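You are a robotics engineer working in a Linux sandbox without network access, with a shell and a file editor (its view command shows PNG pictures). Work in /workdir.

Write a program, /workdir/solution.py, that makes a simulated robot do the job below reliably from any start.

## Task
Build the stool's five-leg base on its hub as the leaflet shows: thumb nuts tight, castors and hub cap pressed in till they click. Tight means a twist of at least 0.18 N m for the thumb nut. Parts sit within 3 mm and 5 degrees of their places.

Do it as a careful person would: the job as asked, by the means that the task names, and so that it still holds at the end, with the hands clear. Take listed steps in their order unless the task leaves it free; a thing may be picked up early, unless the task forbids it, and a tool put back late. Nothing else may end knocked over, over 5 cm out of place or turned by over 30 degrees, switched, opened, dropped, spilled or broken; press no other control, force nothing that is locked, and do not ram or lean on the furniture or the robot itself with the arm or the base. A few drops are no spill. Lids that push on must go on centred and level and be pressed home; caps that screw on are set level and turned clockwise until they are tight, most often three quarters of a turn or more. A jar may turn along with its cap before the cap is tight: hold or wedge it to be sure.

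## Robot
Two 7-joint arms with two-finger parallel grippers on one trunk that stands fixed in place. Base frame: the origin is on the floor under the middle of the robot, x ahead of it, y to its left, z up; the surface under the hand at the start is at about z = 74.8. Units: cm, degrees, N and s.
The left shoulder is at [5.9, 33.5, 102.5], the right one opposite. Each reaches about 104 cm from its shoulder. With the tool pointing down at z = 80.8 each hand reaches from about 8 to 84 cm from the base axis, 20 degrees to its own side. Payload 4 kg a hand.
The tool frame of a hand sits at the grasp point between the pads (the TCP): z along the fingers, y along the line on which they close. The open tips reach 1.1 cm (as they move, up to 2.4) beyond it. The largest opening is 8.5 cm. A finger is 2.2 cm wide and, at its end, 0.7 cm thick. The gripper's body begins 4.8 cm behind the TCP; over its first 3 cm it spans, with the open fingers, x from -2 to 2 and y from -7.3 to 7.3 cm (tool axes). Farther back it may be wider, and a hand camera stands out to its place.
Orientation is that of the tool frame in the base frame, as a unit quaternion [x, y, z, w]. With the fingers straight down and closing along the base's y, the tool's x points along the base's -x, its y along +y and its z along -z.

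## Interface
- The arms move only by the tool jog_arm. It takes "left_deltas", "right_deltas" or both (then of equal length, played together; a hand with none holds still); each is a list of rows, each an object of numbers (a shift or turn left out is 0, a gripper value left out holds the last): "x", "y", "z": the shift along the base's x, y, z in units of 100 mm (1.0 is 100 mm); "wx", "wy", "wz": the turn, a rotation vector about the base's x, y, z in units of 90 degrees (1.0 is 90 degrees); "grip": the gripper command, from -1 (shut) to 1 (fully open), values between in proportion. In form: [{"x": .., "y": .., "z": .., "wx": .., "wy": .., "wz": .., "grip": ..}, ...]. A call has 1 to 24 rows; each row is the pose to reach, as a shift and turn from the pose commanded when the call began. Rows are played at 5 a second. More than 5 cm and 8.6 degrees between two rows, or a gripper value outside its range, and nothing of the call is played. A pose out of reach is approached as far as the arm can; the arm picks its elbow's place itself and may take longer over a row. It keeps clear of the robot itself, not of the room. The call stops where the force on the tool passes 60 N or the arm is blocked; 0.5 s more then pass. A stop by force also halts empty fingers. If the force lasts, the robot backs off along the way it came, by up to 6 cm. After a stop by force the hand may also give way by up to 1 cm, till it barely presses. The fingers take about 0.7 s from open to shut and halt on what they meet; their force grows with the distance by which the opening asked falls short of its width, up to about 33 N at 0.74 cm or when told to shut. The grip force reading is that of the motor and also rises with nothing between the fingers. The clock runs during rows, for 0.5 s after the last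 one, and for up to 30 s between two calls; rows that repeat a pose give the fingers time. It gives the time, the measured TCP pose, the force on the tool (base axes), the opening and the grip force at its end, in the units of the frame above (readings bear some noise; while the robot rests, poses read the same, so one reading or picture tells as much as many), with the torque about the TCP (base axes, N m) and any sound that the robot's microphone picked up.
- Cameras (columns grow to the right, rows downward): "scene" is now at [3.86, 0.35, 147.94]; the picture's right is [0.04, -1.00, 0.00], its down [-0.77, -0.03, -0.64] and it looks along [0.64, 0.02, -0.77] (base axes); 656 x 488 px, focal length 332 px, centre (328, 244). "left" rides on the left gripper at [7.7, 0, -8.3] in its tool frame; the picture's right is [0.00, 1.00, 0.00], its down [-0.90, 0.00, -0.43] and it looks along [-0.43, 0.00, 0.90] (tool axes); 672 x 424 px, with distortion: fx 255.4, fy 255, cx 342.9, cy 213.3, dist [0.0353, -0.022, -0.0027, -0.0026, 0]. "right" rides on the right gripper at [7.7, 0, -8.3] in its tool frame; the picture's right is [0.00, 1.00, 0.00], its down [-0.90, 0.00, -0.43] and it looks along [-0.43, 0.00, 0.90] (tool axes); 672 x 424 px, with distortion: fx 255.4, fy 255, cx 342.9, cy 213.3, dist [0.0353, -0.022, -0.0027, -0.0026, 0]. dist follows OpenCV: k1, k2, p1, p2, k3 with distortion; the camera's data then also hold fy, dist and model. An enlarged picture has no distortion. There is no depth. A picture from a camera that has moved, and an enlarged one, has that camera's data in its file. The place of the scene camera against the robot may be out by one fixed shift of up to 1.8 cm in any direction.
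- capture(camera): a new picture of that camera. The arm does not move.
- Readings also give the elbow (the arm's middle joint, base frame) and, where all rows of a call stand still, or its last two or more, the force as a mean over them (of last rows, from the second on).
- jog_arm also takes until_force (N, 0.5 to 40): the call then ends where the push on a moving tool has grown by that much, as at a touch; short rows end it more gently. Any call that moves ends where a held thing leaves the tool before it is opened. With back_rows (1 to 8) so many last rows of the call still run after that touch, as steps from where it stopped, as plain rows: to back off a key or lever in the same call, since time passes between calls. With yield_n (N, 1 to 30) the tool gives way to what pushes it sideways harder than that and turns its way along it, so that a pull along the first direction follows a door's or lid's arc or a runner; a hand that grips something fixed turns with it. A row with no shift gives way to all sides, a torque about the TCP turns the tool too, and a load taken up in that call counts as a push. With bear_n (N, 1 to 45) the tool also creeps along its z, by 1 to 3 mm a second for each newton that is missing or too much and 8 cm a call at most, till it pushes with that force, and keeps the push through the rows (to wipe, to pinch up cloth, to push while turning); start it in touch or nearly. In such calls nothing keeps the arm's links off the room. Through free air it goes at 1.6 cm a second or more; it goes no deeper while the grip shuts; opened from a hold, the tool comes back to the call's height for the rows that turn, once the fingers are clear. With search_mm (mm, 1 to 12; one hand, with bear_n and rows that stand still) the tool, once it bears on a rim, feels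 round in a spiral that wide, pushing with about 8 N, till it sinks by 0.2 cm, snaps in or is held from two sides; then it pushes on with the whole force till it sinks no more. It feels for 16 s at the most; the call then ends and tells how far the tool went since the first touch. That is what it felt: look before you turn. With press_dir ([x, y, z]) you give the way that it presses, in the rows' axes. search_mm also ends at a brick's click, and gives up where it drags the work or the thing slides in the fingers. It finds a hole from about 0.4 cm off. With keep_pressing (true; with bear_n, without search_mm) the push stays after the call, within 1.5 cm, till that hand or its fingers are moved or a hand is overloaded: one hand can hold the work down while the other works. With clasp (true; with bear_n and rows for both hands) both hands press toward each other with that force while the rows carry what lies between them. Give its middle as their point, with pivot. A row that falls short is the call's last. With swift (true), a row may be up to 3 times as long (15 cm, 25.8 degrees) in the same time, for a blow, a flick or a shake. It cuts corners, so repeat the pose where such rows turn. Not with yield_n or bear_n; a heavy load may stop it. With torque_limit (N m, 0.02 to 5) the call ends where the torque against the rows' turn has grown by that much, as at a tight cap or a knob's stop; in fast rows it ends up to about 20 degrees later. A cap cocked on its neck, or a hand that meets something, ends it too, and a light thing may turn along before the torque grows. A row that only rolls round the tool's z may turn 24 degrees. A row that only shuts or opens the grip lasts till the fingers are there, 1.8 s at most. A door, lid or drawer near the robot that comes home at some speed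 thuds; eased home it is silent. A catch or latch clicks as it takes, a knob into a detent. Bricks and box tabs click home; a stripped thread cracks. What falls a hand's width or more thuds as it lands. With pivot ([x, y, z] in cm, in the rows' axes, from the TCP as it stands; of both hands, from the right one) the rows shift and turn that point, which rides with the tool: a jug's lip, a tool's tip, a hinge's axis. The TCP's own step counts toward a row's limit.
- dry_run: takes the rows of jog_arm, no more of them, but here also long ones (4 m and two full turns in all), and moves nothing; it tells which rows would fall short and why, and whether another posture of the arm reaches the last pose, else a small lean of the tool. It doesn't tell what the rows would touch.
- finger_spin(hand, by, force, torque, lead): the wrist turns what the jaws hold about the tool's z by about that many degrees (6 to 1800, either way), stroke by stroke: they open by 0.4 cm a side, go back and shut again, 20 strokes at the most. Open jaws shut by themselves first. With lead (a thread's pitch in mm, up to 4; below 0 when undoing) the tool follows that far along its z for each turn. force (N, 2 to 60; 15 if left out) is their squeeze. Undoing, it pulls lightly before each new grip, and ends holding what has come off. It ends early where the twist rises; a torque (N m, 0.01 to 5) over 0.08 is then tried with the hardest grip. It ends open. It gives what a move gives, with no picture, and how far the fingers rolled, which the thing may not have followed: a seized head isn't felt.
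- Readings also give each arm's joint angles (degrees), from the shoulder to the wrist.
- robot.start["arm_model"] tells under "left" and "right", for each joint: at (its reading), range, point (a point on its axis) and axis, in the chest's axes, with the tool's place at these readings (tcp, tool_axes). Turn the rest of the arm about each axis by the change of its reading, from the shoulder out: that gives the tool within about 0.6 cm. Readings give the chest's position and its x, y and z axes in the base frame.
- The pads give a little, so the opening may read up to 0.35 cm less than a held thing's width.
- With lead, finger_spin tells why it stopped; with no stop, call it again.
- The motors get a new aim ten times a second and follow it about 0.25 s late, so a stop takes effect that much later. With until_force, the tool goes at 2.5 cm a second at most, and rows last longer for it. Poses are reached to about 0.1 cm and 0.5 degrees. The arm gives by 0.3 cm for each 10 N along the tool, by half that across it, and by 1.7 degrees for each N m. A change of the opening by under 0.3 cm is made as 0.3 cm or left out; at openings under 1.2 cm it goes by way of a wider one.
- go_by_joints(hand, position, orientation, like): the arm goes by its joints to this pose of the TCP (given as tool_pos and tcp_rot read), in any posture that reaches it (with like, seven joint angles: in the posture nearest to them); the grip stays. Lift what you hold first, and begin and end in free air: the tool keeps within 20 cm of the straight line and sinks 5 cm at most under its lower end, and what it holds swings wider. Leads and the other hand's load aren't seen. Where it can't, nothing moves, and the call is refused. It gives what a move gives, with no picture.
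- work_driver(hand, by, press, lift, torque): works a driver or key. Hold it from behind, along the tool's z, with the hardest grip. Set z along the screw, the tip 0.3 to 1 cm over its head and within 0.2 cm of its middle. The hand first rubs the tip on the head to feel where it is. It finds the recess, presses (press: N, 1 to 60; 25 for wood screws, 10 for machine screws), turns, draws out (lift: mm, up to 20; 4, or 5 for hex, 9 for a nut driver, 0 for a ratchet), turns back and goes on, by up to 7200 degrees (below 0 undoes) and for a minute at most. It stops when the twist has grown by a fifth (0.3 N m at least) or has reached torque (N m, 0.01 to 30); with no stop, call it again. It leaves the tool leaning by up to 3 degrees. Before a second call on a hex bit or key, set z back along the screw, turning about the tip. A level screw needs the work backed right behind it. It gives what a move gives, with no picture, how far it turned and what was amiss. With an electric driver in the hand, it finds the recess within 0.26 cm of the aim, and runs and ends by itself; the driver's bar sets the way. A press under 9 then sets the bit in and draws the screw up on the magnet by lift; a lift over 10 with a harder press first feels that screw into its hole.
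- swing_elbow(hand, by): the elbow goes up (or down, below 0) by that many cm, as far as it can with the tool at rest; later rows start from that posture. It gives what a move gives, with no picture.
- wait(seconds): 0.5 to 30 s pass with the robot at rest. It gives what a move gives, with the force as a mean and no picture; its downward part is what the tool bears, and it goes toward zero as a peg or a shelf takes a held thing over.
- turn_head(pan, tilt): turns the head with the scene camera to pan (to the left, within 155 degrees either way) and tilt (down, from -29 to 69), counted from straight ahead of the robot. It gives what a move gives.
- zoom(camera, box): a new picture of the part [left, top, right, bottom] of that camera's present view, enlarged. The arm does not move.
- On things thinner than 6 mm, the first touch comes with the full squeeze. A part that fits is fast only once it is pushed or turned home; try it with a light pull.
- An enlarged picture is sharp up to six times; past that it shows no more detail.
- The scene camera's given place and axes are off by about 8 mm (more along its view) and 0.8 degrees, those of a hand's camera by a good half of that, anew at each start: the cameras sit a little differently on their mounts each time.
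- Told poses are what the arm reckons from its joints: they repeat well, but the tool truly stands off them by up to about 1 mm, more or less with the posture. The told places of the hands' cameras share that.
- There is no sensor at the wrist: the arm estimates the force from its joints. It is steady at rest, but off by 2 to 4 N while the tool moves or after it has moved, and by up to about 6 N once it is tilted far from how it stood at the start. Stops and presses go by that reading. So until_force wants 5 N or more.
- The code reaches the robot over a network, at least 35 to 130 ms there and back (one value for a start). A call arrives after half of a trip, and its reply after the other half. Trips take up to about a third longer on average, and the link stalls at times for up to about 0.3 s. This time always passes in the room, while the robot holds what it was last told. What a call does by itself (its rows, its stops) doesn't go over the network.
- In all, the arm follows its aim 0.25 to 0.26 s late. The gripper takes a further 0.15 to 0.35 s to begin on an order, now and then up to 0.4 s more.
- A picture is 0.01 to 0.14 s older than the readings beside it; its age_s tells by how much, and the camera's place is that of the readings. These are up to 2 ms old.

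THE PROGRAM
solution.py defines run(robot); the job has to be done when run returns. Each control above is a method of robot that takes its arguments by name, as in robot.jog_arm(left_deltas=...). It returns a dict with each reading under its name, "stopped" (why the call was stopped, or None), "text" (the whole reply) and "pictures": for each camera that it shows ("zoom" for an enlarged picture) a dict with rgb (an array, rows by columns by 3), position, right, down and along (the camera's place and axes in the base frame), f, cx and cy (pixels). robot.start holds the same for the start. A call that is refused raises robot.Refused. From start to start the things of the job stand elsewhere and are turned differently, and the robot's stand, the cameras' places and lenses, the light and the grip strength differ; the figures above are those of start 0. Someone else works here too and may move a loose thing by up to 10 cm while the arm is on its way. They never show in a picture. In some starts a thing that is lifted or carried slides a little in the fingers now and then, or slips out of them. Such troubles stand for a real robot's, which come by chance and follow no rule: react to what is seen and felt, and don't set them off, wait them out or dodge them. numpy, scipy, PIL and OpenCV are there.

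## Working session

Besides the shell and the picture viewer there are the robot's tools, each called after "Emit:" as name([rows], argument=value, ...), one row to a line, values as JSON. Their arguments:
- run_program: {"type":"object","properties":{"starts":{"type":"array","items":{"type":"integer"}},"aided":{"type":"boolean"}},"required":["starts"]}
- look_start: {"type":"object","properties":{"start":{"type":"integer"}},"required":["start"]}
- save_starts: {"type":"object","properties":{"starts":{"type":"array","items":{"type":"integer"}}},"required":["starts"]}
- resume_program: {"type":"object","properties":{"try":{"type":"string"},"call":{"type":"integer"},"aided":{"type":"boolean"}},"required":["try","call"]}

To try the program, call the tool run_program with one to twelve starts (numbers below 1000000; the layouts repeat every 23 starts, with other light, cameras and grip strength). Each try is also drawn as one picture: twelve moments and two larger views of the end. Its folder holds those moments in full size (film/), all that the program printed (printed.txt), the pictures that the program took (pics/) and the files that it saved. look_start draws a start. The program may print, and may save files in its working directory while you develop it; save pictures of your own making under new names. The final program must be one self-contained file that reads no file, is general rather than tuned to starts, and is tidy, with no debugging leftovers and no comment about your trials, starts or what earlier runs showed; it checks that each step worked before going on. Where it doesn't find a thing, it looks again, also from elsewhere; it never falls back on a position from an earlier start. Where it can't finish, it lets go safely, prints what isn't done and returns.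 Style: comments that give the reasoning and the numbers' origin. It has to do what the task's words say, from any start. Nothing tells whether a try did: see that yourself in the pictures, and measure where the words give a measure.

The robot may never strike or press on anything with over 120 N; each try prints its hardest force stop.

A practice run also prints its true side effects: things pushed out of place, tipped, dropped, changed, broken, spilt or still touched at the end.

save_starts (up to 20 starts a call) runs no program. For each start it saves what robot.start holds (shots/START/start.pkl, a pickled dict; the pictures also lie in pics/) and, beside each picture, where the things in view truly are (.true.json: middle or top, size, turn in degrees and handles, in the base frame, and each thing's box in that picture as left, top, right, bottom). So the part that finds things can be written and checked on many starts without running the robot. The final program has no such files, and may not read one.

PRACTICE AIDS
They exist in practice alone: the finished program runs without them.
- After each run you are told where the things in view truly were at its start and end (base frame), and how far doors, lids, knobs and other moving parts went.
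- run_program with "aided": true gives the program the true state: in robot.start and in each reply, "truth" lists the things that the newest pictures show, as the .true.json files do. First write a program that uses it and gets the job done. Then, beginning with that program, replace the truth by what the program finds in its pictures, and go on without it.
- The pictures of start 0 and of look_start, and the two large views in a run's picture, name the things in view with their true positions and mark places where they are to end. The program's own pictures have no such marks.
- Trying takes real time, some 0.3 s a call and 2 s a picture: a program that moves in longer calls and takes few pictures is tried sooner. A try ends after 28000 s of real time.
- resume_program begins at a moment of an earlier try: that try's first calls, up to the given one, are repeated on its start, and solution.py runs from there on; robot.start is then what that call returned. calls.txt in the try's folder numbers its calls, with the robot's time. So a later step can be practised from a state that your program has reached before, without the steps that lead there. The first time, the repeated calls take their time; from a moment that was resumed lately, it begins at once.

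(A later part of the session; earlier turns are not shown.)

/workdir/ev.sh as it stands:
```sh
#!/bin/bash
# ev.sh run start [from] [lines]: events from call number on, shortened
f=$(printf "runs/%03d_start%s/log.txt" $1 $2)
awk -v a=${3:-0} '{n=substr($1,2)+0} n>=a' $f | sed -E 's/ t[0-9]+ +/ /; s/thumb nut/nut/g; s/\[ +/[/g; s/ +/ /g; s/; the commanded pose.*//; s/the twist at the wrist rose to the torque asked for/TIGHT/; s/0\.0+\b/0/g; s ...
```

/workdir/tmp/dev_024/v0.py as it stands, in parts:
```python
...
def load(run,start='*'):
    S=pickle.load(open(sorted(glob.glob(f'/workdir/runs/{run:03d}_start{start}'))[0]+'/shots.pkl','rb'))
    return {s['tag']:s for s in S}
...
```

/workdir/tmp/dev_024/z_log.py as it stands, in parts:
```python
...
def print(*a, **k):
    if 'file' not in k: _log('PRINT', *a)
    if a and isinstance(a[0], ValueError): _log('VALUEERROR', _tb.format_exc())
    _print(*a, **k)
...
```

View /workdir/tmp/a.png

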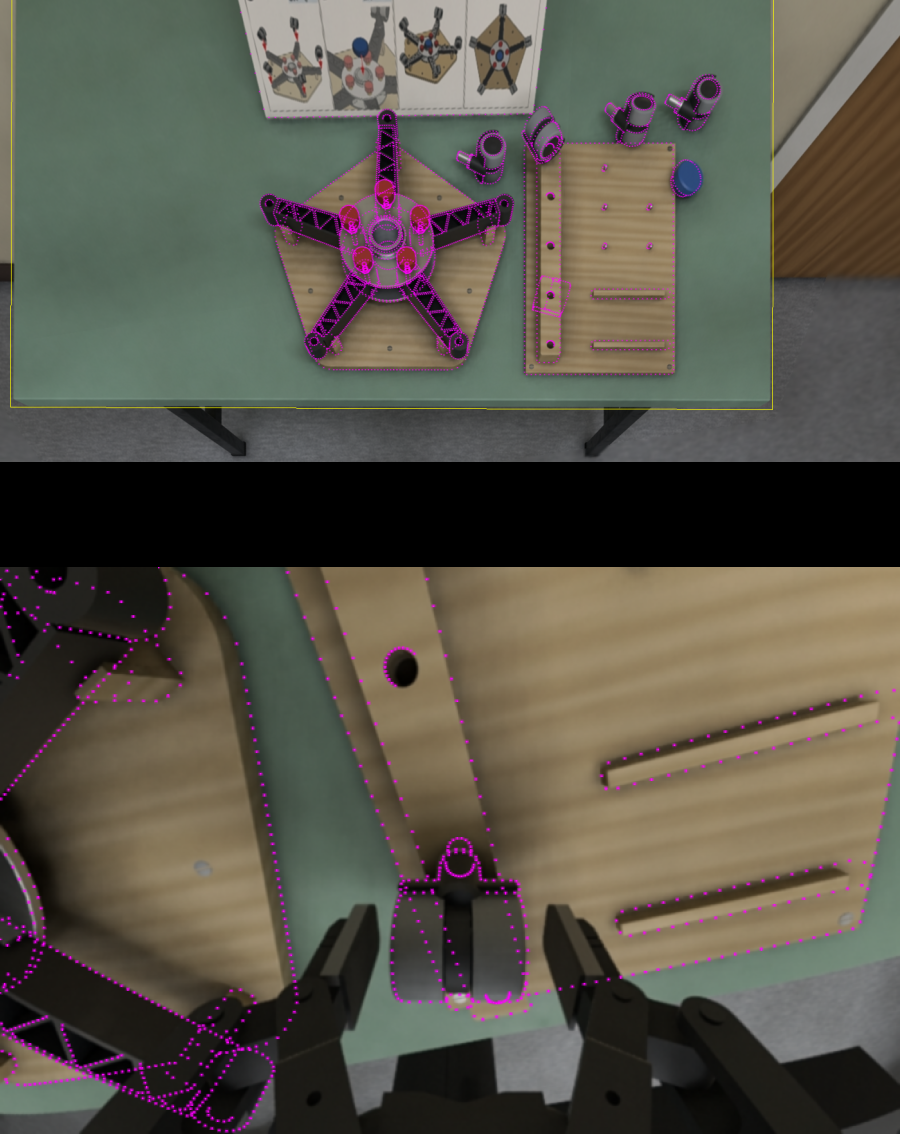

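```bash
cd /workdir; grep -n "castor\[5[5-9].* -\(3[89]\|4[0-2]\)\|castor\[6[01].* -\(3[89]\|4[0-2]\)" runs/027_start129/log.txt | cut -c1-220 | head; echo; ./ev.sh 27 135 570 14 200; echo; ./ev.sh 27 136 575 10 200; echo; ./ev.sh 27 134 825 16 200
```

```text
#570 refresh 0s new hub cap[55.1 -36. 75. ]/0 e0.79; gone hub cap[55.2 -35.7 75.7]
#570 TRANSFER right castor[49.8 -30.1 78.6]/3 e0.79 -> leg[56. -24. 83.] c-1.4 w4.4+2.0 lean 3/0
#576 between True e0.77 [0.01 0 0.04] 1.2 true[0.16 0.1 0.04]/3
#579 stopped stopped in row 4 (right hand): the held thing left the tool
#579 PRINT a part slipped out of the fingers
#580 look everywhere; missing []
#589 refresh 1s new castor[50.5 -30.7 78.6]/47 e0.40; gone castor[49.8 -30.1 78.6]
#589 table 20 ['hub[51.4 -5.5 77.7]/0 e0.24', 'kit[51.4 -38.4 75.6]/0 e0.37', 'leaflet[86.5 -5.6 87.2]/0 e0.48', 'clamp ring[49.9 -5.5 80.6]/0 e0.55']
#589 inspect right castor[50.5 -30.7 78.6]/47 e0.40 -> kit[44. -32. 80.] c3.1 w4.4+2.0 lean 2/45
#594 refresh 0s new hub cap[55.2 -35.8 75.7]/0 e0.72; gone hub cap[55.1 -36. 75. ]
#594 study castor[50.5 -30.7 78.6]/47 e0.81
#607 cross 3 castor[50.5 -30.6 78.6]/47 e0.76 [-0.74 0 0.68] true[0.19 0.07 0.07]/48
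#607 inspect right castor[50.5 -30.6 78.6]/47 e0.76 -> kit[44. -32. 80.] c1.5 w4.4+2.0 lean 2/45
#612 TRANSFER right castor[50.5 -30.7 78.7]/47 e0.76 -> kit[44. -32. 80.] c-0 w4.4+2.0 lean 2/45

#580 take False 4.6
#580 inspect left nut[59.8 -45.8 75.3]/180 e0.86 -> free[47. 24. 75.] c11.8 w2.6+2.0 lean 60/30
#589 TRANSFER left nut[59.7 -45.8 75.3]/180 e0.84 -> free[46. 23. 75.] c10.2 w2.6+2.0 lean 60/30
#596 between True e0.77 [0 0.05 0.09] 0.2 true[-0.05 0.03 -0.09]/180
#602 in hand [-0.06 0.02 -0.11 0.05 0.17 0.63] goal [0 0 0.] true[-0.08 0.02 -0.17]/90
#605 lower True [0.07 0.07 -0.05 0.04 -0.02 -0.31] F [2.8, 1.1, 3.2]
#609 inspect left nut[47.4 23.7 75.4]/91 e0.84 -> free[70 18. 74.] c3.9 w2.6+2.0 lean 31/60
#616 TRANSFER left nut[47.5 23.8 75.4]/90 e0.77 -> free[70 18. 74.] c2.4 w2.6+2.0 lean 30/60
#622 between True e0.78 [-0.13 -0.07 -0.06] 0.5 true[-0.2 -0.01 -0.11]/90
#628 in hand [-0.02 -0.07 0.07 -0.07 0.06 -1. ] goal [0 0 0.] true[-0.11 -0.04 -0.19]/0

#826 TRANSFER left castor[74.8 43.6 76.3]/90 e0.62 -> kit[49. -8. 80.] c2.4 w4.8+2.0 lean 45/45
#832 between True e0.85 [-0.04 0 -0.06] 0.7 true[0.18 -0.42 -0.07]/90
#835 stopped stopped in row 5 (left hand): the held thing left the tool
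#835 PRINT a part slipped out of the fingers
#836 look everywhere; missing []
#846 refresh 1s new castor[75.1 45.5 76.2]/90 e0.41; gone castor[74.8 43.6 76.3]
#846 table 20 ['hub[56.5 14.7 77.8]/0 e0.26', 'kit[56.4 -18.1 75.6]/0 e0.45', 'leaflet[91.6 18.3 87.3]/0 e0.47', 'clamp ring[55. 14.7 80.6]/0 e0.55', 'castor[61.2 -3.9 81.5]/0 e0.55']
#846 inspect left castor[75.1 45.5 76.2]/90 e0.41 -> kit[49. -8. 80.] c5.6 w4.8+2.0 lean 45/45
#852 TRANSFER left castor[75.4 45.5 76.2]/90 e0.83 -> kit[49. -8. 80.] c2.6 w4.8+2.0 lean 45/45
#858 between True e0.84 [-0.06 0.03 0.02] 0.8 true[0.14 -0.3 0.03]/90
#864 in hand [0.1 -0.16 0 -3.67 -2.72 2.73] goal [0 -0.2 0 ] true[-0.18 -0.08 -0.28]/6
#868 stopped stopped in row 1 (left hand): it sank and bears again, or is held from two sides
#870 lower False [-0.01 -0.33 0.32 -0.55 0.77 0.27] F [1.5, 0.5, 0.8]
#873 in hand [-0.04 0.04 -0.03 0.34 -4.9 1.15] goal [0 -0.18 0 ] true[-0.27 -0.11 -0.33]/0
#877 stopped stopped in row 1 (left hand): it sank and bears again, or is held from two sides
#879 lower False [0.06 -0.34 0.28 -0.23 0.42 0.09] F [1.1, 1.1, 0.7]
```

```bash
cd /workdir; cat dev/p40_scene.py
```

```text
# ----------------------------------------------------------------------------------------------
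# The scene: what is known to be on the table, and finding what isn't yet
# ----------------------------------------------------------------------------------------------

SIDE = 29  # a template is this many cells wide
ROLLS = np.arange(0.0, 360, 10)  # templates are tried at these turns about the line of sight
SURE = 0.55  # a share of a thing's edges; a wrong pose can find up to about half of them in a picture
SHOWN = 0.35  # less will do to confirm a pose that is expected, since a quarter of any edges are found by chance
DOUBTFUL = 0.3  # hardly more than that quarter


def frame_along(way):
    """A pose whose z points this way."""
    return swing(EZ, way)


def square(cells, size):
    """A square grid of points in the plane z = 0, with x growing along each row."""
    steps = (np.arange(cells) - (cells - 1) / 2) * size
    x, y = np.meshgrid(steps, steps)
    return np.stack([x, y, 0 * x], -1)


class Kind:
    """A sort of thing: its shape, how many there are, and which of its axes is up when it lies flat."""

    def __init__(self, name, pieces, count, rests, round_=False, spacing=0.3):
        self.name, self.shape, self.count, self.round = name, Shape(pieces, spacing), count, round_
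        self.rests = np.array(rests, float)
        self.paints = np.unique(self.shape.paints)
        self.cell = 2 * self.shape.radius / (SIDE - 1)

    def templates(self):
        """Frames that look at the shape from all round, and where each of them sees each paint."""
        if self.round:
            frames = turn(EY, np.arange(0.0, 181, 10))
        else:
            # A spiral spreads 160 ways evenly, about 16 degrees apart.
            k = np.arange(160) + 0.5
            frames = turn(EZ, 137.508 * k) @ turn(EY, np.degrees(np.arccos(1 - k / 80)))
        grid, far, seen = square(SIDE, self.cell).reshape(-1, 3), 40 * self.shape.radius, []
        for frame in frames[:, :3, :3]:
            face = self.shape.cast(self.shape.middle - far * frame[:, 2], (grid + far * EZ) @ frame.T)[1]
            seen.append((face >= 0) & (self.shape.paints[face] == self.paints[:, None]))
        return frames, np.array(seen, np.float32).reshape(len(frames), -1)

    def tilt(self, T):
        """How far a pose is from lying flat."""
        return np.min([angle_between(T[..., 2, :3], rest) for rest in self.rests], 0)

    def levelled(self, T):
        """The nearest pose that lies flat."""
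        rest = self.rests[np.argmax(self.rests @ T[2, :3])]
        centre = pose(carried(T, self.shape.middle))
        return centre @ swing(T[:3, :3] @ rest, EZ) @ inverse(centre) @ T


STAND = Kind("hub", stand_pieces(), 1, [EZ], spacing=0.5)
KIT = Kind("kit", kit_pieces(), 1, [EZ], spacing=0.7)
LEAFLET = Kind("leaflet", leaflet_pieces(), 1, [EZ], spacing=1)
LEG = Kind("leg", leg_pieces(), 5, [EZ, -EZ, EY, -EY])
RING = Kind("clamp ring", ring_pieces(), 1, [EZ, -EZ], round_=True)
NUT = Kind("thumb nut", nut_pieces(), 5, [EZ, -EZ], round_=True)
# A castor lies on a wheel's face, leans by its weight in a hole (2.5 degrees), or rests on its hood and its stem.
ON_ITS_HOOD = np.array([-0.735, 0, 0.678])
CASTOR = Kind("castor", castor_pieces(), 5, [EY, -EY, (-0.044, 0, 0.999), ON_ITS_HOOD])
CAP = Kind("hub cap", cap_pieces(), 1, [EZ, -EZ], round_=True)
FIXTURES = STAND, KIT, LEAFLET
PARTS = LEG, RING, NUT, CASTOR, CAP  # in the leaflet's order


class Thing:
    def __init__(self, kind, T):
        self.kind, self.pose = kind, T
        self.fixed = kind in FIXTURES  # also true of a part once it is in its seat
        self.score = self.colour = self.edges = 0.0  # how well it explains the picture that it was found in
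        self.trust = 0.0  # in its pose: the share of its edges that a hand's camera found, or half that of the head's
        self.seen_in = 0  # the number of the last picture that showed it there
        self.known = False  # whether its pose was found from several sides

    @property
    def likely(self):
        """Whether it explains the picture at all. Its colour counts up to 3, and its edges up to 1."""
        return self.score > 0 and self.colour > 0.2 and self.colour / 3 + self.edges > 0.6

    @property
    def centre(self):
        return carried(self.pose, self.kind.shape.middle)


class Heights:
    """A map of the top of everything. What lies under an overhang counts as filled."""

    CELL, CELLS = 0.2, 750  # enough for the table, however it is turned

    def __init__(self, scene, things):
        self.scene, self.things, self.table_height = scene, things, scene.table_height
        self.corner = scene.table.mean(0) - self.CELL * self.CELLS / 2
        self.top = np.full((self.CELLS, self.CELLS), scene.table_height, np.float32)
        # The wall is right behind the table.
        axes = turn(EZ, scene.facing)[:2, :2]
        wall = np.array([(0, -300), (300, -300), (300, 300), (0, 300)]) + ((scene.table @ axes[:, 0]).max(), 0)
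        cv2.fillConvexPoly(self.top, self.cell(wall @ axes.T).astype(np.int32), 200)
        quads = np.concatenate([carried(t.pose, t.kind.shape.quads[t.kind.shape.normals @ t.pose[2, :3] > 0.01])
                                for t in things] + [np.zeros((0, 4, 3))])
        # The upward faces are painted from the lowest to the highest, and then the rail's holes are sunk.
        heights, corners = quads[..., 2].max(1), np.round(16 * self.cell(quads)).astype(np.int32)
        for k in np.argsort(heights):
            cv2.fillConvexPoly(self.top, corners[k], float(heights[k]), shift=4)
        for kit in (thing for thing in things if thing.kind is KIT):
            for hole in (kit.pose @ RAIL_HOLES)[:, :3, 3]:
                cv2.circle(self.top, np.round(self.cell(hole)).astype(int).tolist(), 3, hole[2] - STEM_LENGTH, -1)
        self.grown = {0: self.top}

    def unsteady(self):
        """The same map with only what a touch would move: loose things, and castors, which swivel in their seats."""
        return Heights(self.scene, [thing for thing in self.things if not thing.fixed or thing.kind is CASTOR])

    def cell(self, points):
        return (points[..., :2] - self.corner) / self.CELL

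    def rise(self, points, margin=0):
        """How far the points lie under the map, with everything grown sideways by the margin (or shrunk)."""
        if margin not in self.grown:
            size = 2 * round(abs(margin) / self.CELL) + 1
            disc = cv2.getStructuringElement(cv2.MORPH_ELLIPSE, (size, size))
            self.grown[margin] = (cv2.dilate if margin > 0 else cv2.erode)(self.top, disc)
        x, y = np.moveaxis((self.cell(points) + 0.5).astype(int), -1, 0)
        return self.grown[margin][y.clip(0, self.CELLS - 1), x.clip(0, self.CELLS - 1)] - points[..., 2]


class Scene:
    def __init__(self, bearing):
        self.bearing = bearing  # the heading from the robot to the work
        # The task's figure for the height, and the area in reach, serve till the table has been seen.
        self.table_height = 74.5
        self.table = np.array([(30, -55), (85, -55), (85, 55), (30, 55)]) @ turn(EZ, bearing)[:2, :2].T
        self.things = []
        self.ground = Heights(self, [])  # what loose things can lie on

    @property
    def facing(self):
        """The heading from the table's front edge to its back."""
        return self.bearing + wrapped(heading(self.table[1] - self.table[0]) - self.bearing, 90)

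    @property
    def middle(self):
        return np.array([*self.table.mean(0), self.table_height])

    @property
    def stand(self):
        return self.all(STAND)[0]

    @property
    def hub(self):
        """The middle of the hub's disc."""
        return self.stand.pose[:3, 3]

    def all(self, kind):
        return [thing for thing in self.things if thing.kind is kind]

    def loose(self, kind=None):
        return [thing for thing in self.things if not thing.fixed and kind in (None, thing.kind)]

    def within_table(self, points):
        """How far points lie inside the table's edge."""
        along = unit(np.roll(self.table, -1, 0) - self.table)
        inward = np.column_stack([-along[:, 1], along[:, 0]])
        return np.min(points[..., :2] @ inward.T - np.sum(self.table * inward, 1), -1)

    def sight(self, picture, points, without=None):
        """What should show toward these points: its distance, as a share of theirs, and its paint."""
        eye = picture.eye
        rays = points - eye
        depth = (self.table_height - eye[2]) / np.minimum(rays[:, 2], -1e-6)
        paint = np.where(self.within_table(eye + depth[:, None] * rays) > 0.3, TABLE, ROOM)
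        ways = unit(rays)
        bodies = [(thing.kind.shape, thing.pose) for thing in self.things if thing is not without]
        for shape, T in bodies + ([picture.gripper] if picture.gripper else []):
            to_middle = carried(T, shape.middle) - eye
            tangent = to_middle @ to_middle - shape.radius ** 2
            near = np.flatnonzero(ways @ to_middle > (np.sqrt(tangent) if tangent > 0 else -np.inf))
            if len(near):
                far, face = shape.cast(carried(inverse(T), eye), rays[near] @ T[:3, :3])
                first = far < depth[near]
                depth[near[first]], paint[near[first]] = far[first], shape.paints[face[first]]
        return depth, paint

    def gains(self, picture, grid):
        """Toward a grid of points: how much better each paint explains the colour than the known things do."""
        colours, focal = picture.colours(grid)
        depth, paint = (a.reshape(focal.shape) for a in self.sight(picture, grid.reshape(-1, 3)))
        like = likeness(colours)
        # A paint that should show in the next cell will do too, as nothing is known quite exactly.
        expected = ndimage.maximum_filter(paint[..., None] == np.arange(ROOM + 1), (3, 3, 1))
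        gain = like - np.where(expected, like, -9).max(-1, keepdims=True)
        gain[(focal == 0) | expected[..., PAPER:].any(-1)] = 0
        return gain, depth

    def find_table(self, picture):
        """The table's edge is the smallest rectangle round the largest patch of its colour."""
        grid = carried(turn(EZ, self.bearing), square(400, 0.5) + (60, 0, self.table_height))
        colours, focal = picture.colours(grid)
        green = ndimage.binary_opening((likeness(colours)[..., TABLE] > -0.3) & (focal > 0), iterations=2)
        patches, count = ndimage.label(green)
        sizes = np.bincount(patches.ravel(), minlength=count + 2)[1:]
        large = np.isin(patches, 1 + np.flatnonzero(sizes > 0.1 * sizes.max()))
        if large.any():
            self.table = cv2.boxPoints(cv2.minAreaRect(grid[large][:, :2].astype(np.float32))).astype(float)

    def guesses(self, picture, kind, seed):
        """Poses near the seed that this kind's templates suggest, the best first, and their gains."""
        frames, templates = kind.templates
        # First the templates are shifted widely by every other cell, and then cell by cell round the best place.
        for stride, span in ((2, 6), (1, 2)):
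            # The grid is square to the line of sight, but laid level, which takes the perspective out of flat things.
            view = pose(seed) @ frame_along(unit(seed - picture.eye))
            size = 2 * int(0.71 * SIDE + 1.42 * stride * span) + 1  # wide enough to be turned by 45 degrees
            grid = carried(view, square(size, kind.cell))
            grid -= (grid[..., 2:] - seed[2]) * view[:3, 2] / view[2, 2]
            gain = np.ascontiguousarray(self.gains(picture, grid)[0][..., kind.paints])
            side, scores = SIDE + 2 * stride * span, []
            for roll in turn(EZ, ROLLS)[:, :2, :2]:
                warp = np.column_stack([roll, (size - 1) / 2 - roll.sum(1) * (side - 1) / 2])
                rolled = cv2.warpAffine(gain, warp, (side, side), flags=cv2.INTER_LINEAR | cv2.WARP_INVERSE_MAP)
                windows = np.lib.stride_tricks.sliding_window_view(np.atleast_3d(rolled), (SIDE, SIDE), (0, 1))
                scores.append(windows[::stride, ::stride].reshape(-1, templates.shape[1]) @ templates.T)
            scores = np.array(scores) * kind.cell ** 2
            scores, place = scores.max(1), scores.argmax(1)
            rolls, shifts = (view @ turn(EZ, ROLLS))[:, None], square(2 * span + 1, stride * kind.cell)
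            middles = (rolls[..., :3, :3] @ shifts.reshape(-1, 3, 1)[place])[..., 0]
            middles += seed - middles[..., 2:] * view[:3, 2] / view[2, 2]
            poses = rolls @ inverse(frames)
            poses[..., :3, 3] = middles - poses[..., :3, :3] @ kind.shape.middle
            if kind in FIXTURES:
                # Fixtures stand upright and face the worker's side of the table.
                askew = np.abs(wrapped(heading(poses[..., :3, 0]) - self.facing))
                scores[(kind.tilt(poses) > 13) | (askew > 40)] = -np.inf
            order = np.argsort(-scores, None)
            seed = middles.reshape(-1, 3)[order[0]]
        return poses.reshape(-1, 4, 4)[order], scores.ravel()[order]

    def rested(self, picture, kind, T, shrink=0.6):
        """The pose moved along the line of sight till its lowest points rest on the table or on something fixed."""
        way = carried(T, kind.shape.middle) - picture.eye
        points = carried(T, kind.shape.edge_points)
        points = points[points[:, 2] < points[:, 2].min() + 0.3]
        moves = (self.table_height - points[:, 2].min() + np.arange(0, 10, 0.05))[:, None] * way / way[2]
        if kind in FIXTURES:
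            return pose(moves[0]) @ T
        # The map is shrunk, so that a thing that lies against a side isn't lifted onto it; but the ring's
        # bars on the kit are only 1 cm wide, and mustn't vanish.
        shrink = min(shrink, 0.2) if kind is RING else shrink
        clear = self.ground.rise(points[::2] + moves[:, None], -shrink).max(1) < 0.03
        return pose(moves[np.argmax(clear)]) @ T

    def appraise(self, picture, kind, T):
        """A thing at this pose, with a score for how well it explains the picture."""
        thing, eye = Thing(kind, T), picture.eye
        thing.seen_in = picture.number
        grid = carried(pose(thing.centre) @ frame_along(unit(thing.centre - eye)), square(43, kind.cell / 1.4))
        gain, known = self.gains(picture, grid)
        depth, face = kind.shape.cast(carried(inverse(T), eye), (grid.reshape(-1, 3) - eye) @ T[:3, :3])
        gain = gain.reshape(len(face), -1)[np.arange(len(face)), kind.shape.paints[face]]
        gain = gain[depth < known.ravel() + 1 / np.linalg.norm(thing.centre - eye)]
        shown, length = edge_evidence(self, picture, thing, T)
        thing.colour, thing.edges = gain.sum() / max(1, np.sum(face >= 0)), shown / length
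        thing.trust = thing.edges if picture.gripper else thing.edges / 2
        # Sizes count as at the table's distance, or else a pose would gain just by being farther away.
        scale = (eye[2] - self.table_height) / (eye[2] - thing.centre[2])
        # A quarter of any edges meet some edge of the picture by chance.
        thing.score = gain.sum() * (scale * kind.cell / 1.4) ** 2 + 2 * scale * (shown - 0.25 * length)
        return thing

    def settle(self, picture, kind, T, flat):
        """The thing that comes of fitting a pose to the picture, lying flat or any way up."""
        wide = max(0.45, 2.2 * kind.cell)  # a template's guess is good to about two of its cells
        thing = Thing(kind, T)
        view, turns = frame_along(unit(thing.centre - picture.eye)), (0, 0, 10) if flat else 12
        spread = leeway((wide, wide, 0), turns) if kind in FIXTURES else leeway((wide, wide, 0.7), turns, view)
        T = fit(self, [picture], thing, T, spread, (wide, wide, 0.7 * wide, 0.45 * wide), count=200)
        if kind is RING:
            T = T @ turn(EZ, ring_turn(picture, T))
        T = fit(self, [picture], thing, T, spread, (0.3 * wide, 0.2, 0.12), count=250)
        # One picture tells the distance only by the size; the surface under the thing tells it better.
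        options = [self.rested(picture, kind, T, shrink) for shrink in (0.6, 0)]
        on_surface = min(options, key=lambda option: abs(option[2, 3] - T[2, 3]))
        supported = abs(on_surface[2, 3] - T[2, 3]) < 0.02 * np.linalg.norm(thing.centre - picture.eye)
        thing = self.appraise(picture, kind, on_surface if supported else T)
        # Most things lie flat on something fixed, so any other pose has to be clearly better.
        thing.score *= (1 if flat else 0.93) * (1 if supported else 0.93)
        if kind is CASTOR and self.would_topple(thing.pose):
            thing.score, thing.edges, thing.trust = 0.6 * np.array([thing.score, thing.edges, thing.trust])
        return thing

    def would_topple(self, T):
        """A castor hardly stands unless its stem is in a hole. From above it looks the same when turned right round."""
        holes = [hole for kit in self.all(KIT) for hole in kit.pose @ RAIL_HOLES]
        holes += [leg.pose @ shift(LEG_LENGTH) for leg in self.all(LEG)]
        stem = carried(T, STEM_MIDDLE)
        return angle_between(T[:3, 2], EZ) < 40 and all(np.linalg.norm(stem[:2] - hole[:2, 3]) > 1 for hole in holes)

    def best_match(self, picture, seed, kinds, aloft=False):
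        """The thing of one of these kinds that best explains what shows at the seed, or None.

        It is taken to rest on what lies along the line of sight or, if aloft, to be about as high as the seed.
        """
        guesses = {kind: self.guesses(picture, kind, seed) for kind in kinds}
        top = max(scores[0] for _, scores in guesses.values())
        best = None
        for flat, (kind, (poses, scores)) in itertools.product((True, False), guesses.items()):
            if not flat and (kind in FIXTURES or (best and best.edges > 0.75)):
                continue
            # The few best guesses that differ clearly are fitted. A leg has the most ways of lying flat.
            left = poses[(scores > max((0.5 if flat else 0.75) * top, 1)) & (kind.tilt(poses) < (16 if flat else 180))]
            for _ in range(6 if kind is LEG and flat else 4):
                if len(left):
                    guess = kind.levelled(left[0]) if flat else left[0]
                    guess = guess if aloft else self.rested(picture, kind, guess)
                    best = best_of([best, self.settle(picture, kind, guess, flat)])
                    left = left[turned_apart(kind, left, left[0]) > (12 if kind in FIXTURES else 30)]
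        return best

    def identify(self, picture, seed, kinds):
        """The best match at the seed, or None if that is a mere patch of a part's colour without its edges."""
        def at_height(point, height):
            return point + (picture.eye - point) * (height - point[2]) / (picture.eye - point)[2]

        thing = self.best_match(picture, seed, kinds)
        if thing and thing.fixed:
            # The templates tell a fixture's turn only roughly, and its fit may have stuck at the wrong edges.
            turned = thing.pose @ turn(EZ, [-24.0, -12, 12, 24])
            return best_of([thing] + [self.settle(picture, thing.kind, T, True) for T in turned])
        if thing and thing.edges < 0.4:
            # The seed may have been on the part's rim: try again from its middle.
            thing = best_of([thing, self.best_match(picture, at_height(thing.centre, seed[2]), [thing.kind])])
        # A part that was dropped may hang on the rail or the base, with its middle up to 10 cm over the table.
        for height in self.table_height + np.array([5.5, 9]):
            higher = at_height(seed, height)
            if kinds[0] in PARTS and not (thing and thing.edges > SURE) and self.ground.rise(higher, 3) > -4.5:
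                thing = best_of([thing, self.best_match(picture, higher, kinds, aloft=True)])
        return thing if thing and thing.edges > 0.1 else None

    def search(self, picture, kinds, centre, radius):
        """Adds the things of these kinds that show within the radius and that aren't known yet."""
        size, widest = (0.4, 4) if kinds is PARTS else (1.0, 20)
        grid = square(2 * int(radius / size), size) + (*centre[:2], self.table_height + 2)
        untried = (self.within_table(grid) > -3) & picture.sees_from_above(grid)
        gain, misses = None, 0
        while misses < 10 and self.missing(kinds):
            missing = self.missing(kinds)
            if gain is None:
                gain = self.gains(picture, grid)[0].clip(0)
            # The seed is the strongest patch, of about a thing's size, of a paint that nothing known explains.
            blurs = [min(kind.shape.radius, widest) / 4 / size for kind in missing]
            strength = [ndimage.gaussian_filter(gain[..., k.paints].max(-1), blur) for k, blur in zip(missing, blurs)]
            strongest = np.max(strength, 0) * untried
            at = np.unravel_index(np.argmax(strongest), untried.shape)
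            if strongest[at] < 0.9:
                return
            untried &= np.linalg.norm(grid - grid[at], axis=-1) >= 4 * size
            fitting = [kind for kind, patches in zip(missing, strength) if patches[at] > 0.5 * strongest[at]]
            thing = self.identify(picture, grid[at], fitting)
            if thing:
                self.things.append(thing)
                gain = None
            else:
                misses += 1

    def in_view(self, picture, thing):
        """The share of a thing that the picture would show."""
        points = carried(thing.pose, thing.kind.shape.corners)
        return np.mean((picture.colours(points)[1] > 0) & (self.sight(picture, points, thing)[0] > 0.97))

    def fit_to_all(self, pictures, kind, T, reaches):
        """The thing that comes of fitting a pose to several pictures together."""
        thing = Thing(kind, fit(self, pictures, Thing(kind, T), T, leeway(1, 15), reaches, count=200))
        each = [self.appraise(picture, kind, thing.pose) for picture in pictures]
        thing.score, thing.trust = np.mean([(one.score, one.trust) for one in each], 0)
        return thing

    def cross_check(self, pictures, thing):
        """Gives a loose thing the pose that best explains pictures from several sides."""
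        def best_fit(poses, reaches):
            return max((self.fit_to_all(pictures, thing.kind, T, reaches) for T in poses), key=lambda one: one.score)

        self.things.remove(thing)
        readings = [thing] + [self.identify(picture, thing.centre, [thing.kind]) for picture in pictures]
        best = best_fit([one.pose for one in readings if one], (1.5, 1, 0.6, 0.3, 0.15))
        if thing.kind is CASTOR:
            # Its wheels look the same however it is turned about its axle, so every such turn is tried.
            turns = turn(EZ, [[0.0], [180]]) @ turn(EY, np.arange(0.0, 360, 30))
            best = best_fit(best.pose @ turns.reshape(-1, 4, 4), (1, 0.6, 0.3, 0.15))
        best = best_fit([best.pose], (0.3, 0.2, 0.12))
        best.known = best.trust > 0.4
        self.things.append(best)

    def still_there(self, picture, thing):
        """Whether the picture agrees with a pose that is well known. A hand's camera may correct it a little."""
        T = fit(self, [picture], thing, thing.pose, leeway(0.15, 0.5), (0.5, 0.3, 0.15))
        agrees = edge_share(self, picture, thing, T) > 0.4
        if agrees and picture.gripper:
            thing.pose = T
        return agrees

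    def reconsider(self, picture, thing):
        """Fits a loose thing anew, or forgets it if the picture shows that it isn't there."""
        def away(other):
            return np.linalg.norm(other.centre - thing.centre)

        thing.known = thing.known and self.still_there(picture, thing)
        if thing.known:
            return
        self.things.remove(thing)
        kind = thing.kind
        fits = [self.settle(picture, kind, kind.levelled(thing.pose), True)] if kind.tilt(thing.pose) < 8 else []
        if not fits or fits[0].edges < 0.8:
            fits.append(self.settle(picture, kind, thing.pose, False))
        # Against the room, or against things of its own colour, only the edges can tell that it is still there.
        enough = 0.5 if thing.trust >= SURE else 0.65
        same = best_of(fits) or next((other for other in fits if other.edges > enough), None)
        agrees = same and away(same) < 0.8 and turned_apart(kind, same.pose, thing.pose) < 12
        # Some sides of a part tell little about its pose, and such a view doesn't overrule a better one at once.
        if agrees and thing.trust >= SURE:
            same.score *= 1.3
        best = same if same and same.edges > 0.7 else best_of([same, self.identify(picture, thing.centre, [kind])])
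        against_room = np.mean(self.sight(picture, carried(thing.pose, kind.shape.corners))[1] >= PAPER) > 0.4
        vacant = self.appraise(picture, kind, thing.pose).colour < 0.8 and not (against_room and thing.trust > DOUBTFUL)
        if best and (best.trust >= min(SURE, thing.trust) or (vacant and away(best) > 2.5)):
            thing = best
        elif agrees:
            thing.seen_in = picture.number
        elif best or not vacant:
            thing.trust *= 0.7
        else:
            return
        self.things.append(thing)

    def refresh(self, picture, centre, radius):
        """Brings what is known of the loose things within the radius up to date."""
        self.ground = Heights(self, [thing for thing in self.things if thing.fixed])
        for thing in sorted(self.loose(), key=lambda thing: np.linalg.norm(thing.centre - picture.eye)):
            near = np.linalg.norm((thing.centre - centre)[:2]) < radius
            if near and picture.sees_from_above(thing.centre) and self.in_view(picture, thing) > 0.55:
                self.reconsider(picture, thing)
        # The task says that somebody may move a thing by up to 10 cm.
        self.search(picture, PARTS, centre, radius + 10)

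    def missing(self, kinds):
        """Those of the kinds of which fewer are known than the leaflet lists."""
        return [kind for kind in kinds if len(self.all(kind)) < kind.count]


def best_of(things):
    return max((thing for thing in things if thing and thing.likely), key=lambda thing: thing.score, default=None)


def turned_apart(kind, poses, T):
    """By how many degrees poses of a kind differ from T in a way that matters."""
    if kind.round:
        return angle_between(poses[..., :3, 2], T[:3, 2])
    return np.linalg.norm(step_of(inverse(T) @ poses)[..., 3:], axis=-1)


def ring_turn(picture, T):
    """By how much the ring has to be turned for its holes to lie where the plate shows five spots."""
    radii = np.array([(STUD_CIRCLE + step, 0, RING_PLATE) for step in (-0.7, 0, 0.7)])
    colours, focal = picture.colours(carried(T @ turn(EZ, np.arange(360.0)), radii))
    spots = np.min([np.abs(colours[:, 1] - colours[:, k]).sum(1) for k in (0, 2)], 0) * (focal > 0).all(1)
    return np.argmax(ndimage.uniform_filter1d(np.sqrt(spots).reshape(5, 72).sum(0), 7, mode="wrap"))
```

```bash
cd /workdir; python - <<'E'
import glob,pickle,numpy as np
np.set_printoptions(precision=1,suppress=True)
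last=None
for f in sorted(glob.glob('runs/027_start129/look*.pkl')):
    d=pickle.load(open(f,'rb'))
    M=[((b@np.array([0,0,-1.4,1]))[:3].round(1).tolist(),round(float(e),2)) for a,b,fx,e in d['things'] if a=='castor' and not fx]
    s=str(sorted(M))
    if s!=last: print(f[-8:-4],d['cam'],s)
    last=s
E
grep -n "everywhere\|table" runs/027_start129/log.txt | cut -c1-260
```

```text
0014 scene []
0019 left [([33.8, -9.7, 76.9], 0.43), ([52.4, -0.6, 77.9], 0.41), ([57.3, -40.0, 76.7], 0.41), ([62.4, -19.4, 77.5], 0.38), ([65.3, 20.0, 77.4], 0.38)]
0045 right [([35.0, -9.7, 76.4], 0.43), ([53.6, -0.6, 77.4], 0.41), ([58.6, -40.0, 76.2], 0.41), ([63.6, -19.4, 77.0], 0.38), ([66.5, 20.0, 76.9], 0.38)]
0065 right [([34.8, -9.7, 76.4], 0.43), ([53.6, -0.8, 77.4], 0.41), ([58.3, -40.3, 76.2], 0.42), ([63.5, -19.7, 77.0], 0.39), ([66.8, 19.9, 76.9], 0.38)]
0088 right [([34.8, -9.7, 76.4], 0.43), ([53.6, -0.8, 77.4], 0.41), ([58.3, -40.3, 76.2], 0.42), ([63.6, -19.6, 77.0], 0.84), ([66.8, 19.9, 76.9], 0.38)]
0113 right [([34.8, -9.7, 76.4], 0.43), ([53.6, -0.7, 77.4], 0.88), ([58.3, -40.3, 76.2], 0.42), ([63.6, -19.6, 77.0], 0.84), ([66.8, 19.9, 76.9], 0.38)]
0119 right [([34.8, -9.7, 76.4], 0.43), ([49.9, -15.4, 82.5], 0.0), ([58.3, -40.3, 76.2], 0.42), ([63.6, -19.6, 77.0], 0.84), ([66.8, 19.9, 76.9], 0.38)]
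0126 right [([34.8, -9.7, 76.4], 0.43), ([49.9, -15.3, 78.7], 0.55), ([58.3, -40.3, 76.2], 0.42), ([63.6, -19.6, 77.0], 0.84), ([66.8, 19.9, 76.9], 0.38)]
0140 left [([34.9, -9.6, 76.4], 0.77), ([49.9, -15.3, 78.7], 0.55), ([58.3, -40.3, 76.2], 0.42), ([63.6, -19.6, 77.0], 0.84), ([66.8, 19.9, 76.9], 0.38)]
0146 left [([38.2, -14.9, 82.6], 0.0), ([49.9, -15.3, 78.7], 0.55), ([58.3, -40.3, 76.2], 0.42), ([63.6, -19.6, 77.0], 0.84), ([66.8, 19.9, 76.9], 0.38)]
0152 left [([38.3, -15.0, 82.4], 0.0), ([49.9, -15.3, 78.7], 0.55), ([58.3, -40.3, 76.2], 0.42), ([63.6, -19.6, 77.0], 0.84), ([66.8, 19.9, 76.9], 0.38)]
0159 left [([38.3, -15.0, 78.6], 0.55), ([49.9, -15.3, 78.7], 0.55), ([58.3, -40.3, 76.2], 0.42), ([63.6, -19.6, 77.0], 0.84), ([66.8, 19.9, 76.9], 0.38)]
0168 right [([38.3, -15.0, 78.6], 0.8), ([49.8, -15.6, 78.6], 0.87), ([58.3, -40.3, 76.2], 0.42), ([63.6, -19.6, 77.0], 0.84), ([66.8, 19.9, 76.9], 0.38)]
0174 right [([38.3, -15.0, 78.6], 0.8), ([49.8, -15.6, 78.6], 0.87), ([58.3, -40.3, 76.2], 0.42), ([63.6, -19.6, 77.0], 0.72), ([66.8, 19.9, 76.9], 0.38)]
0180 right [([38.3, -15.0, 78.6], 0.8), ([49.8, -15.6, 78.6], 0.87), ([58.3, -40.3, 76.2], 0.42), ([66.8, 19.9, 76.9], 0.38), ([69.9, -39.3, 78.1], 0.0)]
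0187 right [([38.3, -15.0, 78.6], 0.8), ([49.8, -15.6, 78.6], 0.87), ([58.3, -40.3, 76.2], 0.42), ([66.8, 19.9, 76.9], 0.38), ([69.9, -39.2, 76.2], 0.55)]
0192 left [([38.3, -15.0, 78.6], 0.8), ([49.8, -15.6, 78.6], 0.87), ([60.3, -40.3, 76.2], 0.66), ([66.8, 19.9, 76.9], 0.38), ([70.0, -39.2, 76.2], 0.73)]
0271 left [([38.3, -15.0, 78.6], 0.8), ([49.8, -15.6, 78.6], 0.87), ([60.3, -40.3, 76.2], 0.66), ([66.8, 20.0, 76.9], 0.8), ([70.0, -39.2, 76.2], 0.73)]
0331 left [([38.4, -14.8, 78.6], 0.78), ([49.9, -15.4, 78.6], 0.69), ([60.3, -40.3, 76.2], 0.66), ([66.8, 20.0, 76.9], 0.8), ([70.0, -39.2, 76.2], 0.73)]
0536 left [([38.4, -14.9, 78.6], 0.83), ([49.9, -15.5, 78.6], 0.89), ([60.3, -40.3, 76.2], 0.66), ([66.8, 20.0, 76.9], 0.8), ([70.0, -39.2, 76.2], 0.73)]
0542 left [([49.9, -15.5, 78.6], 0.89), ([56.3, 28.3, 85.4], 0.0), ([60.3, -40.3, 76.2], 0.66), ([66.8, 20.0, 76.9], 0.8), ([70.0, -39.2, 76.2], 0.73)]
0551 left [([49.9, -15.5, 78.6], 0.89), ([56.1, 28.3, 81.5], 0.55), ([60.3, -40.3, 76.2], 0.66), ([66.8, 20.0, 76.9], 0.8), ([70.0, -39.2, 76.2], 0.73)]
0556 left [([49.9, -15.5, 78.6], 0.89), ([60.3, -40.3, 76.2], 0.66), ([66.8, 20.0, 76.9], 0.8), ([70.0, -39.2, 76.2], 0.73)]
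0562 left [([49.8, -15.4, 78.6], 0.78), ([60.3, -40.3, 76.2], 0.66), ([66.8, 20.0, 76.9], 0.8), ([70.0, -39.2, 76.2], 0.73)]
0567 left [([34.1, 21.2, 85.3], 0.0), ([60.3, -40.3, 76.2], 0.66), ([66.8, 20.0, 76.9], 0.8), ([70.0, -39.2, 76.2], 0.73)]
0576 left [([34.2, 21.2, 81.5], 0.55), ([60.3, -40.3, 76.2], 0.66), ([66.8, 20.0, 76.9], 0.8), ([70.0, -39.2, 76.2], 0.73)]
0584 right [([60.3, -40.3, 76.2], 0.66), ([66.8, 20.0, 76.9], 0.8), ([70.0, -39.2, 76.2], 0.73)]
0590 right [([60.3, -40.3, 76.2], 0.66), ([66.8, 20.0, 76.9], 0.8), ([70.0, -39.2, 76.2], 0.83)]
0596 right [([49.9, -15.4, 82.5], 0.0), ([60.3, -40.3, 76.2], 0.66), ([66.8, 20.0, 76.9], 0.8)]
0603 right [([49.9, -15.2, 78.7], 0.55), ([60.3, -40.3, 76.2], 0.66), ([66.8, 20.0, 76.9], 0.8)]
0615 right [([49.8, -15.3, 78.6], 0.77), ([60.3, -40.3, 76.2], 0.66), ([66.8, 20.0, 76.9], 0.8)]
0620 right [([56.1, -9.1, 85.4], 0.0), ([60.3, -40.3, 76.2], 0.66), ([66.8, 20.0, 76.9], 0.8)]
0629 right [([56.3, -9.1, 81.5], 0.55), ([60.3, -40.3, 76.2], 0.66), ([66.8, 20.0, 76.9], 0.8)]
0634 right [([60.3, -40.3, 76.2], 0.66), ([66.8, 20.0, 76.9], 0.8)]
0640 right [([58.5, -40.1, 76.2], 0.84), ([66.8, 20.0, 76.9], 0.8)]
0646 right [([58.4, -40.0, 76.2], 0.74), ([66.8, 20.0, 76.9], 0.8)]
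0653 right [([65.0, -15.3, 82.6], 0.0), ([66.8, 20.0, 76.9], 0.8)]
0663 right [([64.9, -15.3, 78.7], 0.55), ([66.8, 20.0, 76.9], 0.8)]
0669 right [([64.8, -15.3, 78.6], 0.73), ([66.8, 20.0, 76.9], 0.8)]
0676 right [([64.8, -15.4, 78.6], 0.78), ([66.8, 20.0, 76.9], 0.8)]
0681 right [([34.1, -1.9, 85.3], 0.0), ([66.8, 20.0, 76.9], 0.8)]
0690 right [([34.2, -2.1, 81.5], 0.55), ([66.8, 20.0, 76.9], 0.8)]
0699 left [([66.8, 20.0, 76.9], 0.8)]
0702 left [([66.7, 20.0, 76.9], 0.74)]
0706 left [([66.7, 20.0, 76.9], 0.76)]
0715 left [([66.7, 20.0, 76.9], 0.75)]
0722 left [([66.8, 20.0, 76.9], 0.75)]
0728 left [([67.4, 28.3, 78.5], 0.0)]
0735 left [([67.3, 28.3, 76.5], 0.55)]
0740 left [([67.1, 28.4, 76.5], 0.63)]
0743 left [([67.0, 28.3, 76.5], 0.82)]
0747 left [([67.0, 28.3, 76.5], 0.81)]
0757 left [([67.1, 28.3, 76.7], 0.74)]
0763 left [([67.0, 28.3, 76.6], 0.74)]
0769 left [([50.1, -15.9, 82.6], 0.0)]
0779 left [([50.2, -15.7, 78.7], 0.55)]
0790 left [([49.9, -15.9, 78.6], 0.86)]
0796 left [([69.8, 9.6, 85.3], 0.0)]
0805 left [([69.8, 9.6, 81.5], 0.55)]
0809 left []
2:#14 t16 table 20 ['kit[ 50.5 -23.1  76.1]/0 e0.34', 'hub[50.4  9.6 78.3]/0 e0.25', 'leaflet[83.9  4.2 87.8]/0 e0.36']
6:#62 t123 table 20 ['hub[51.6  9.6 77.8]/0 e0.25', 'kit[ 51.4 -23.4  75.6]/0 e0.39', 'leaflet[85.3  3.8 87.3]/0 e0.48']
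```

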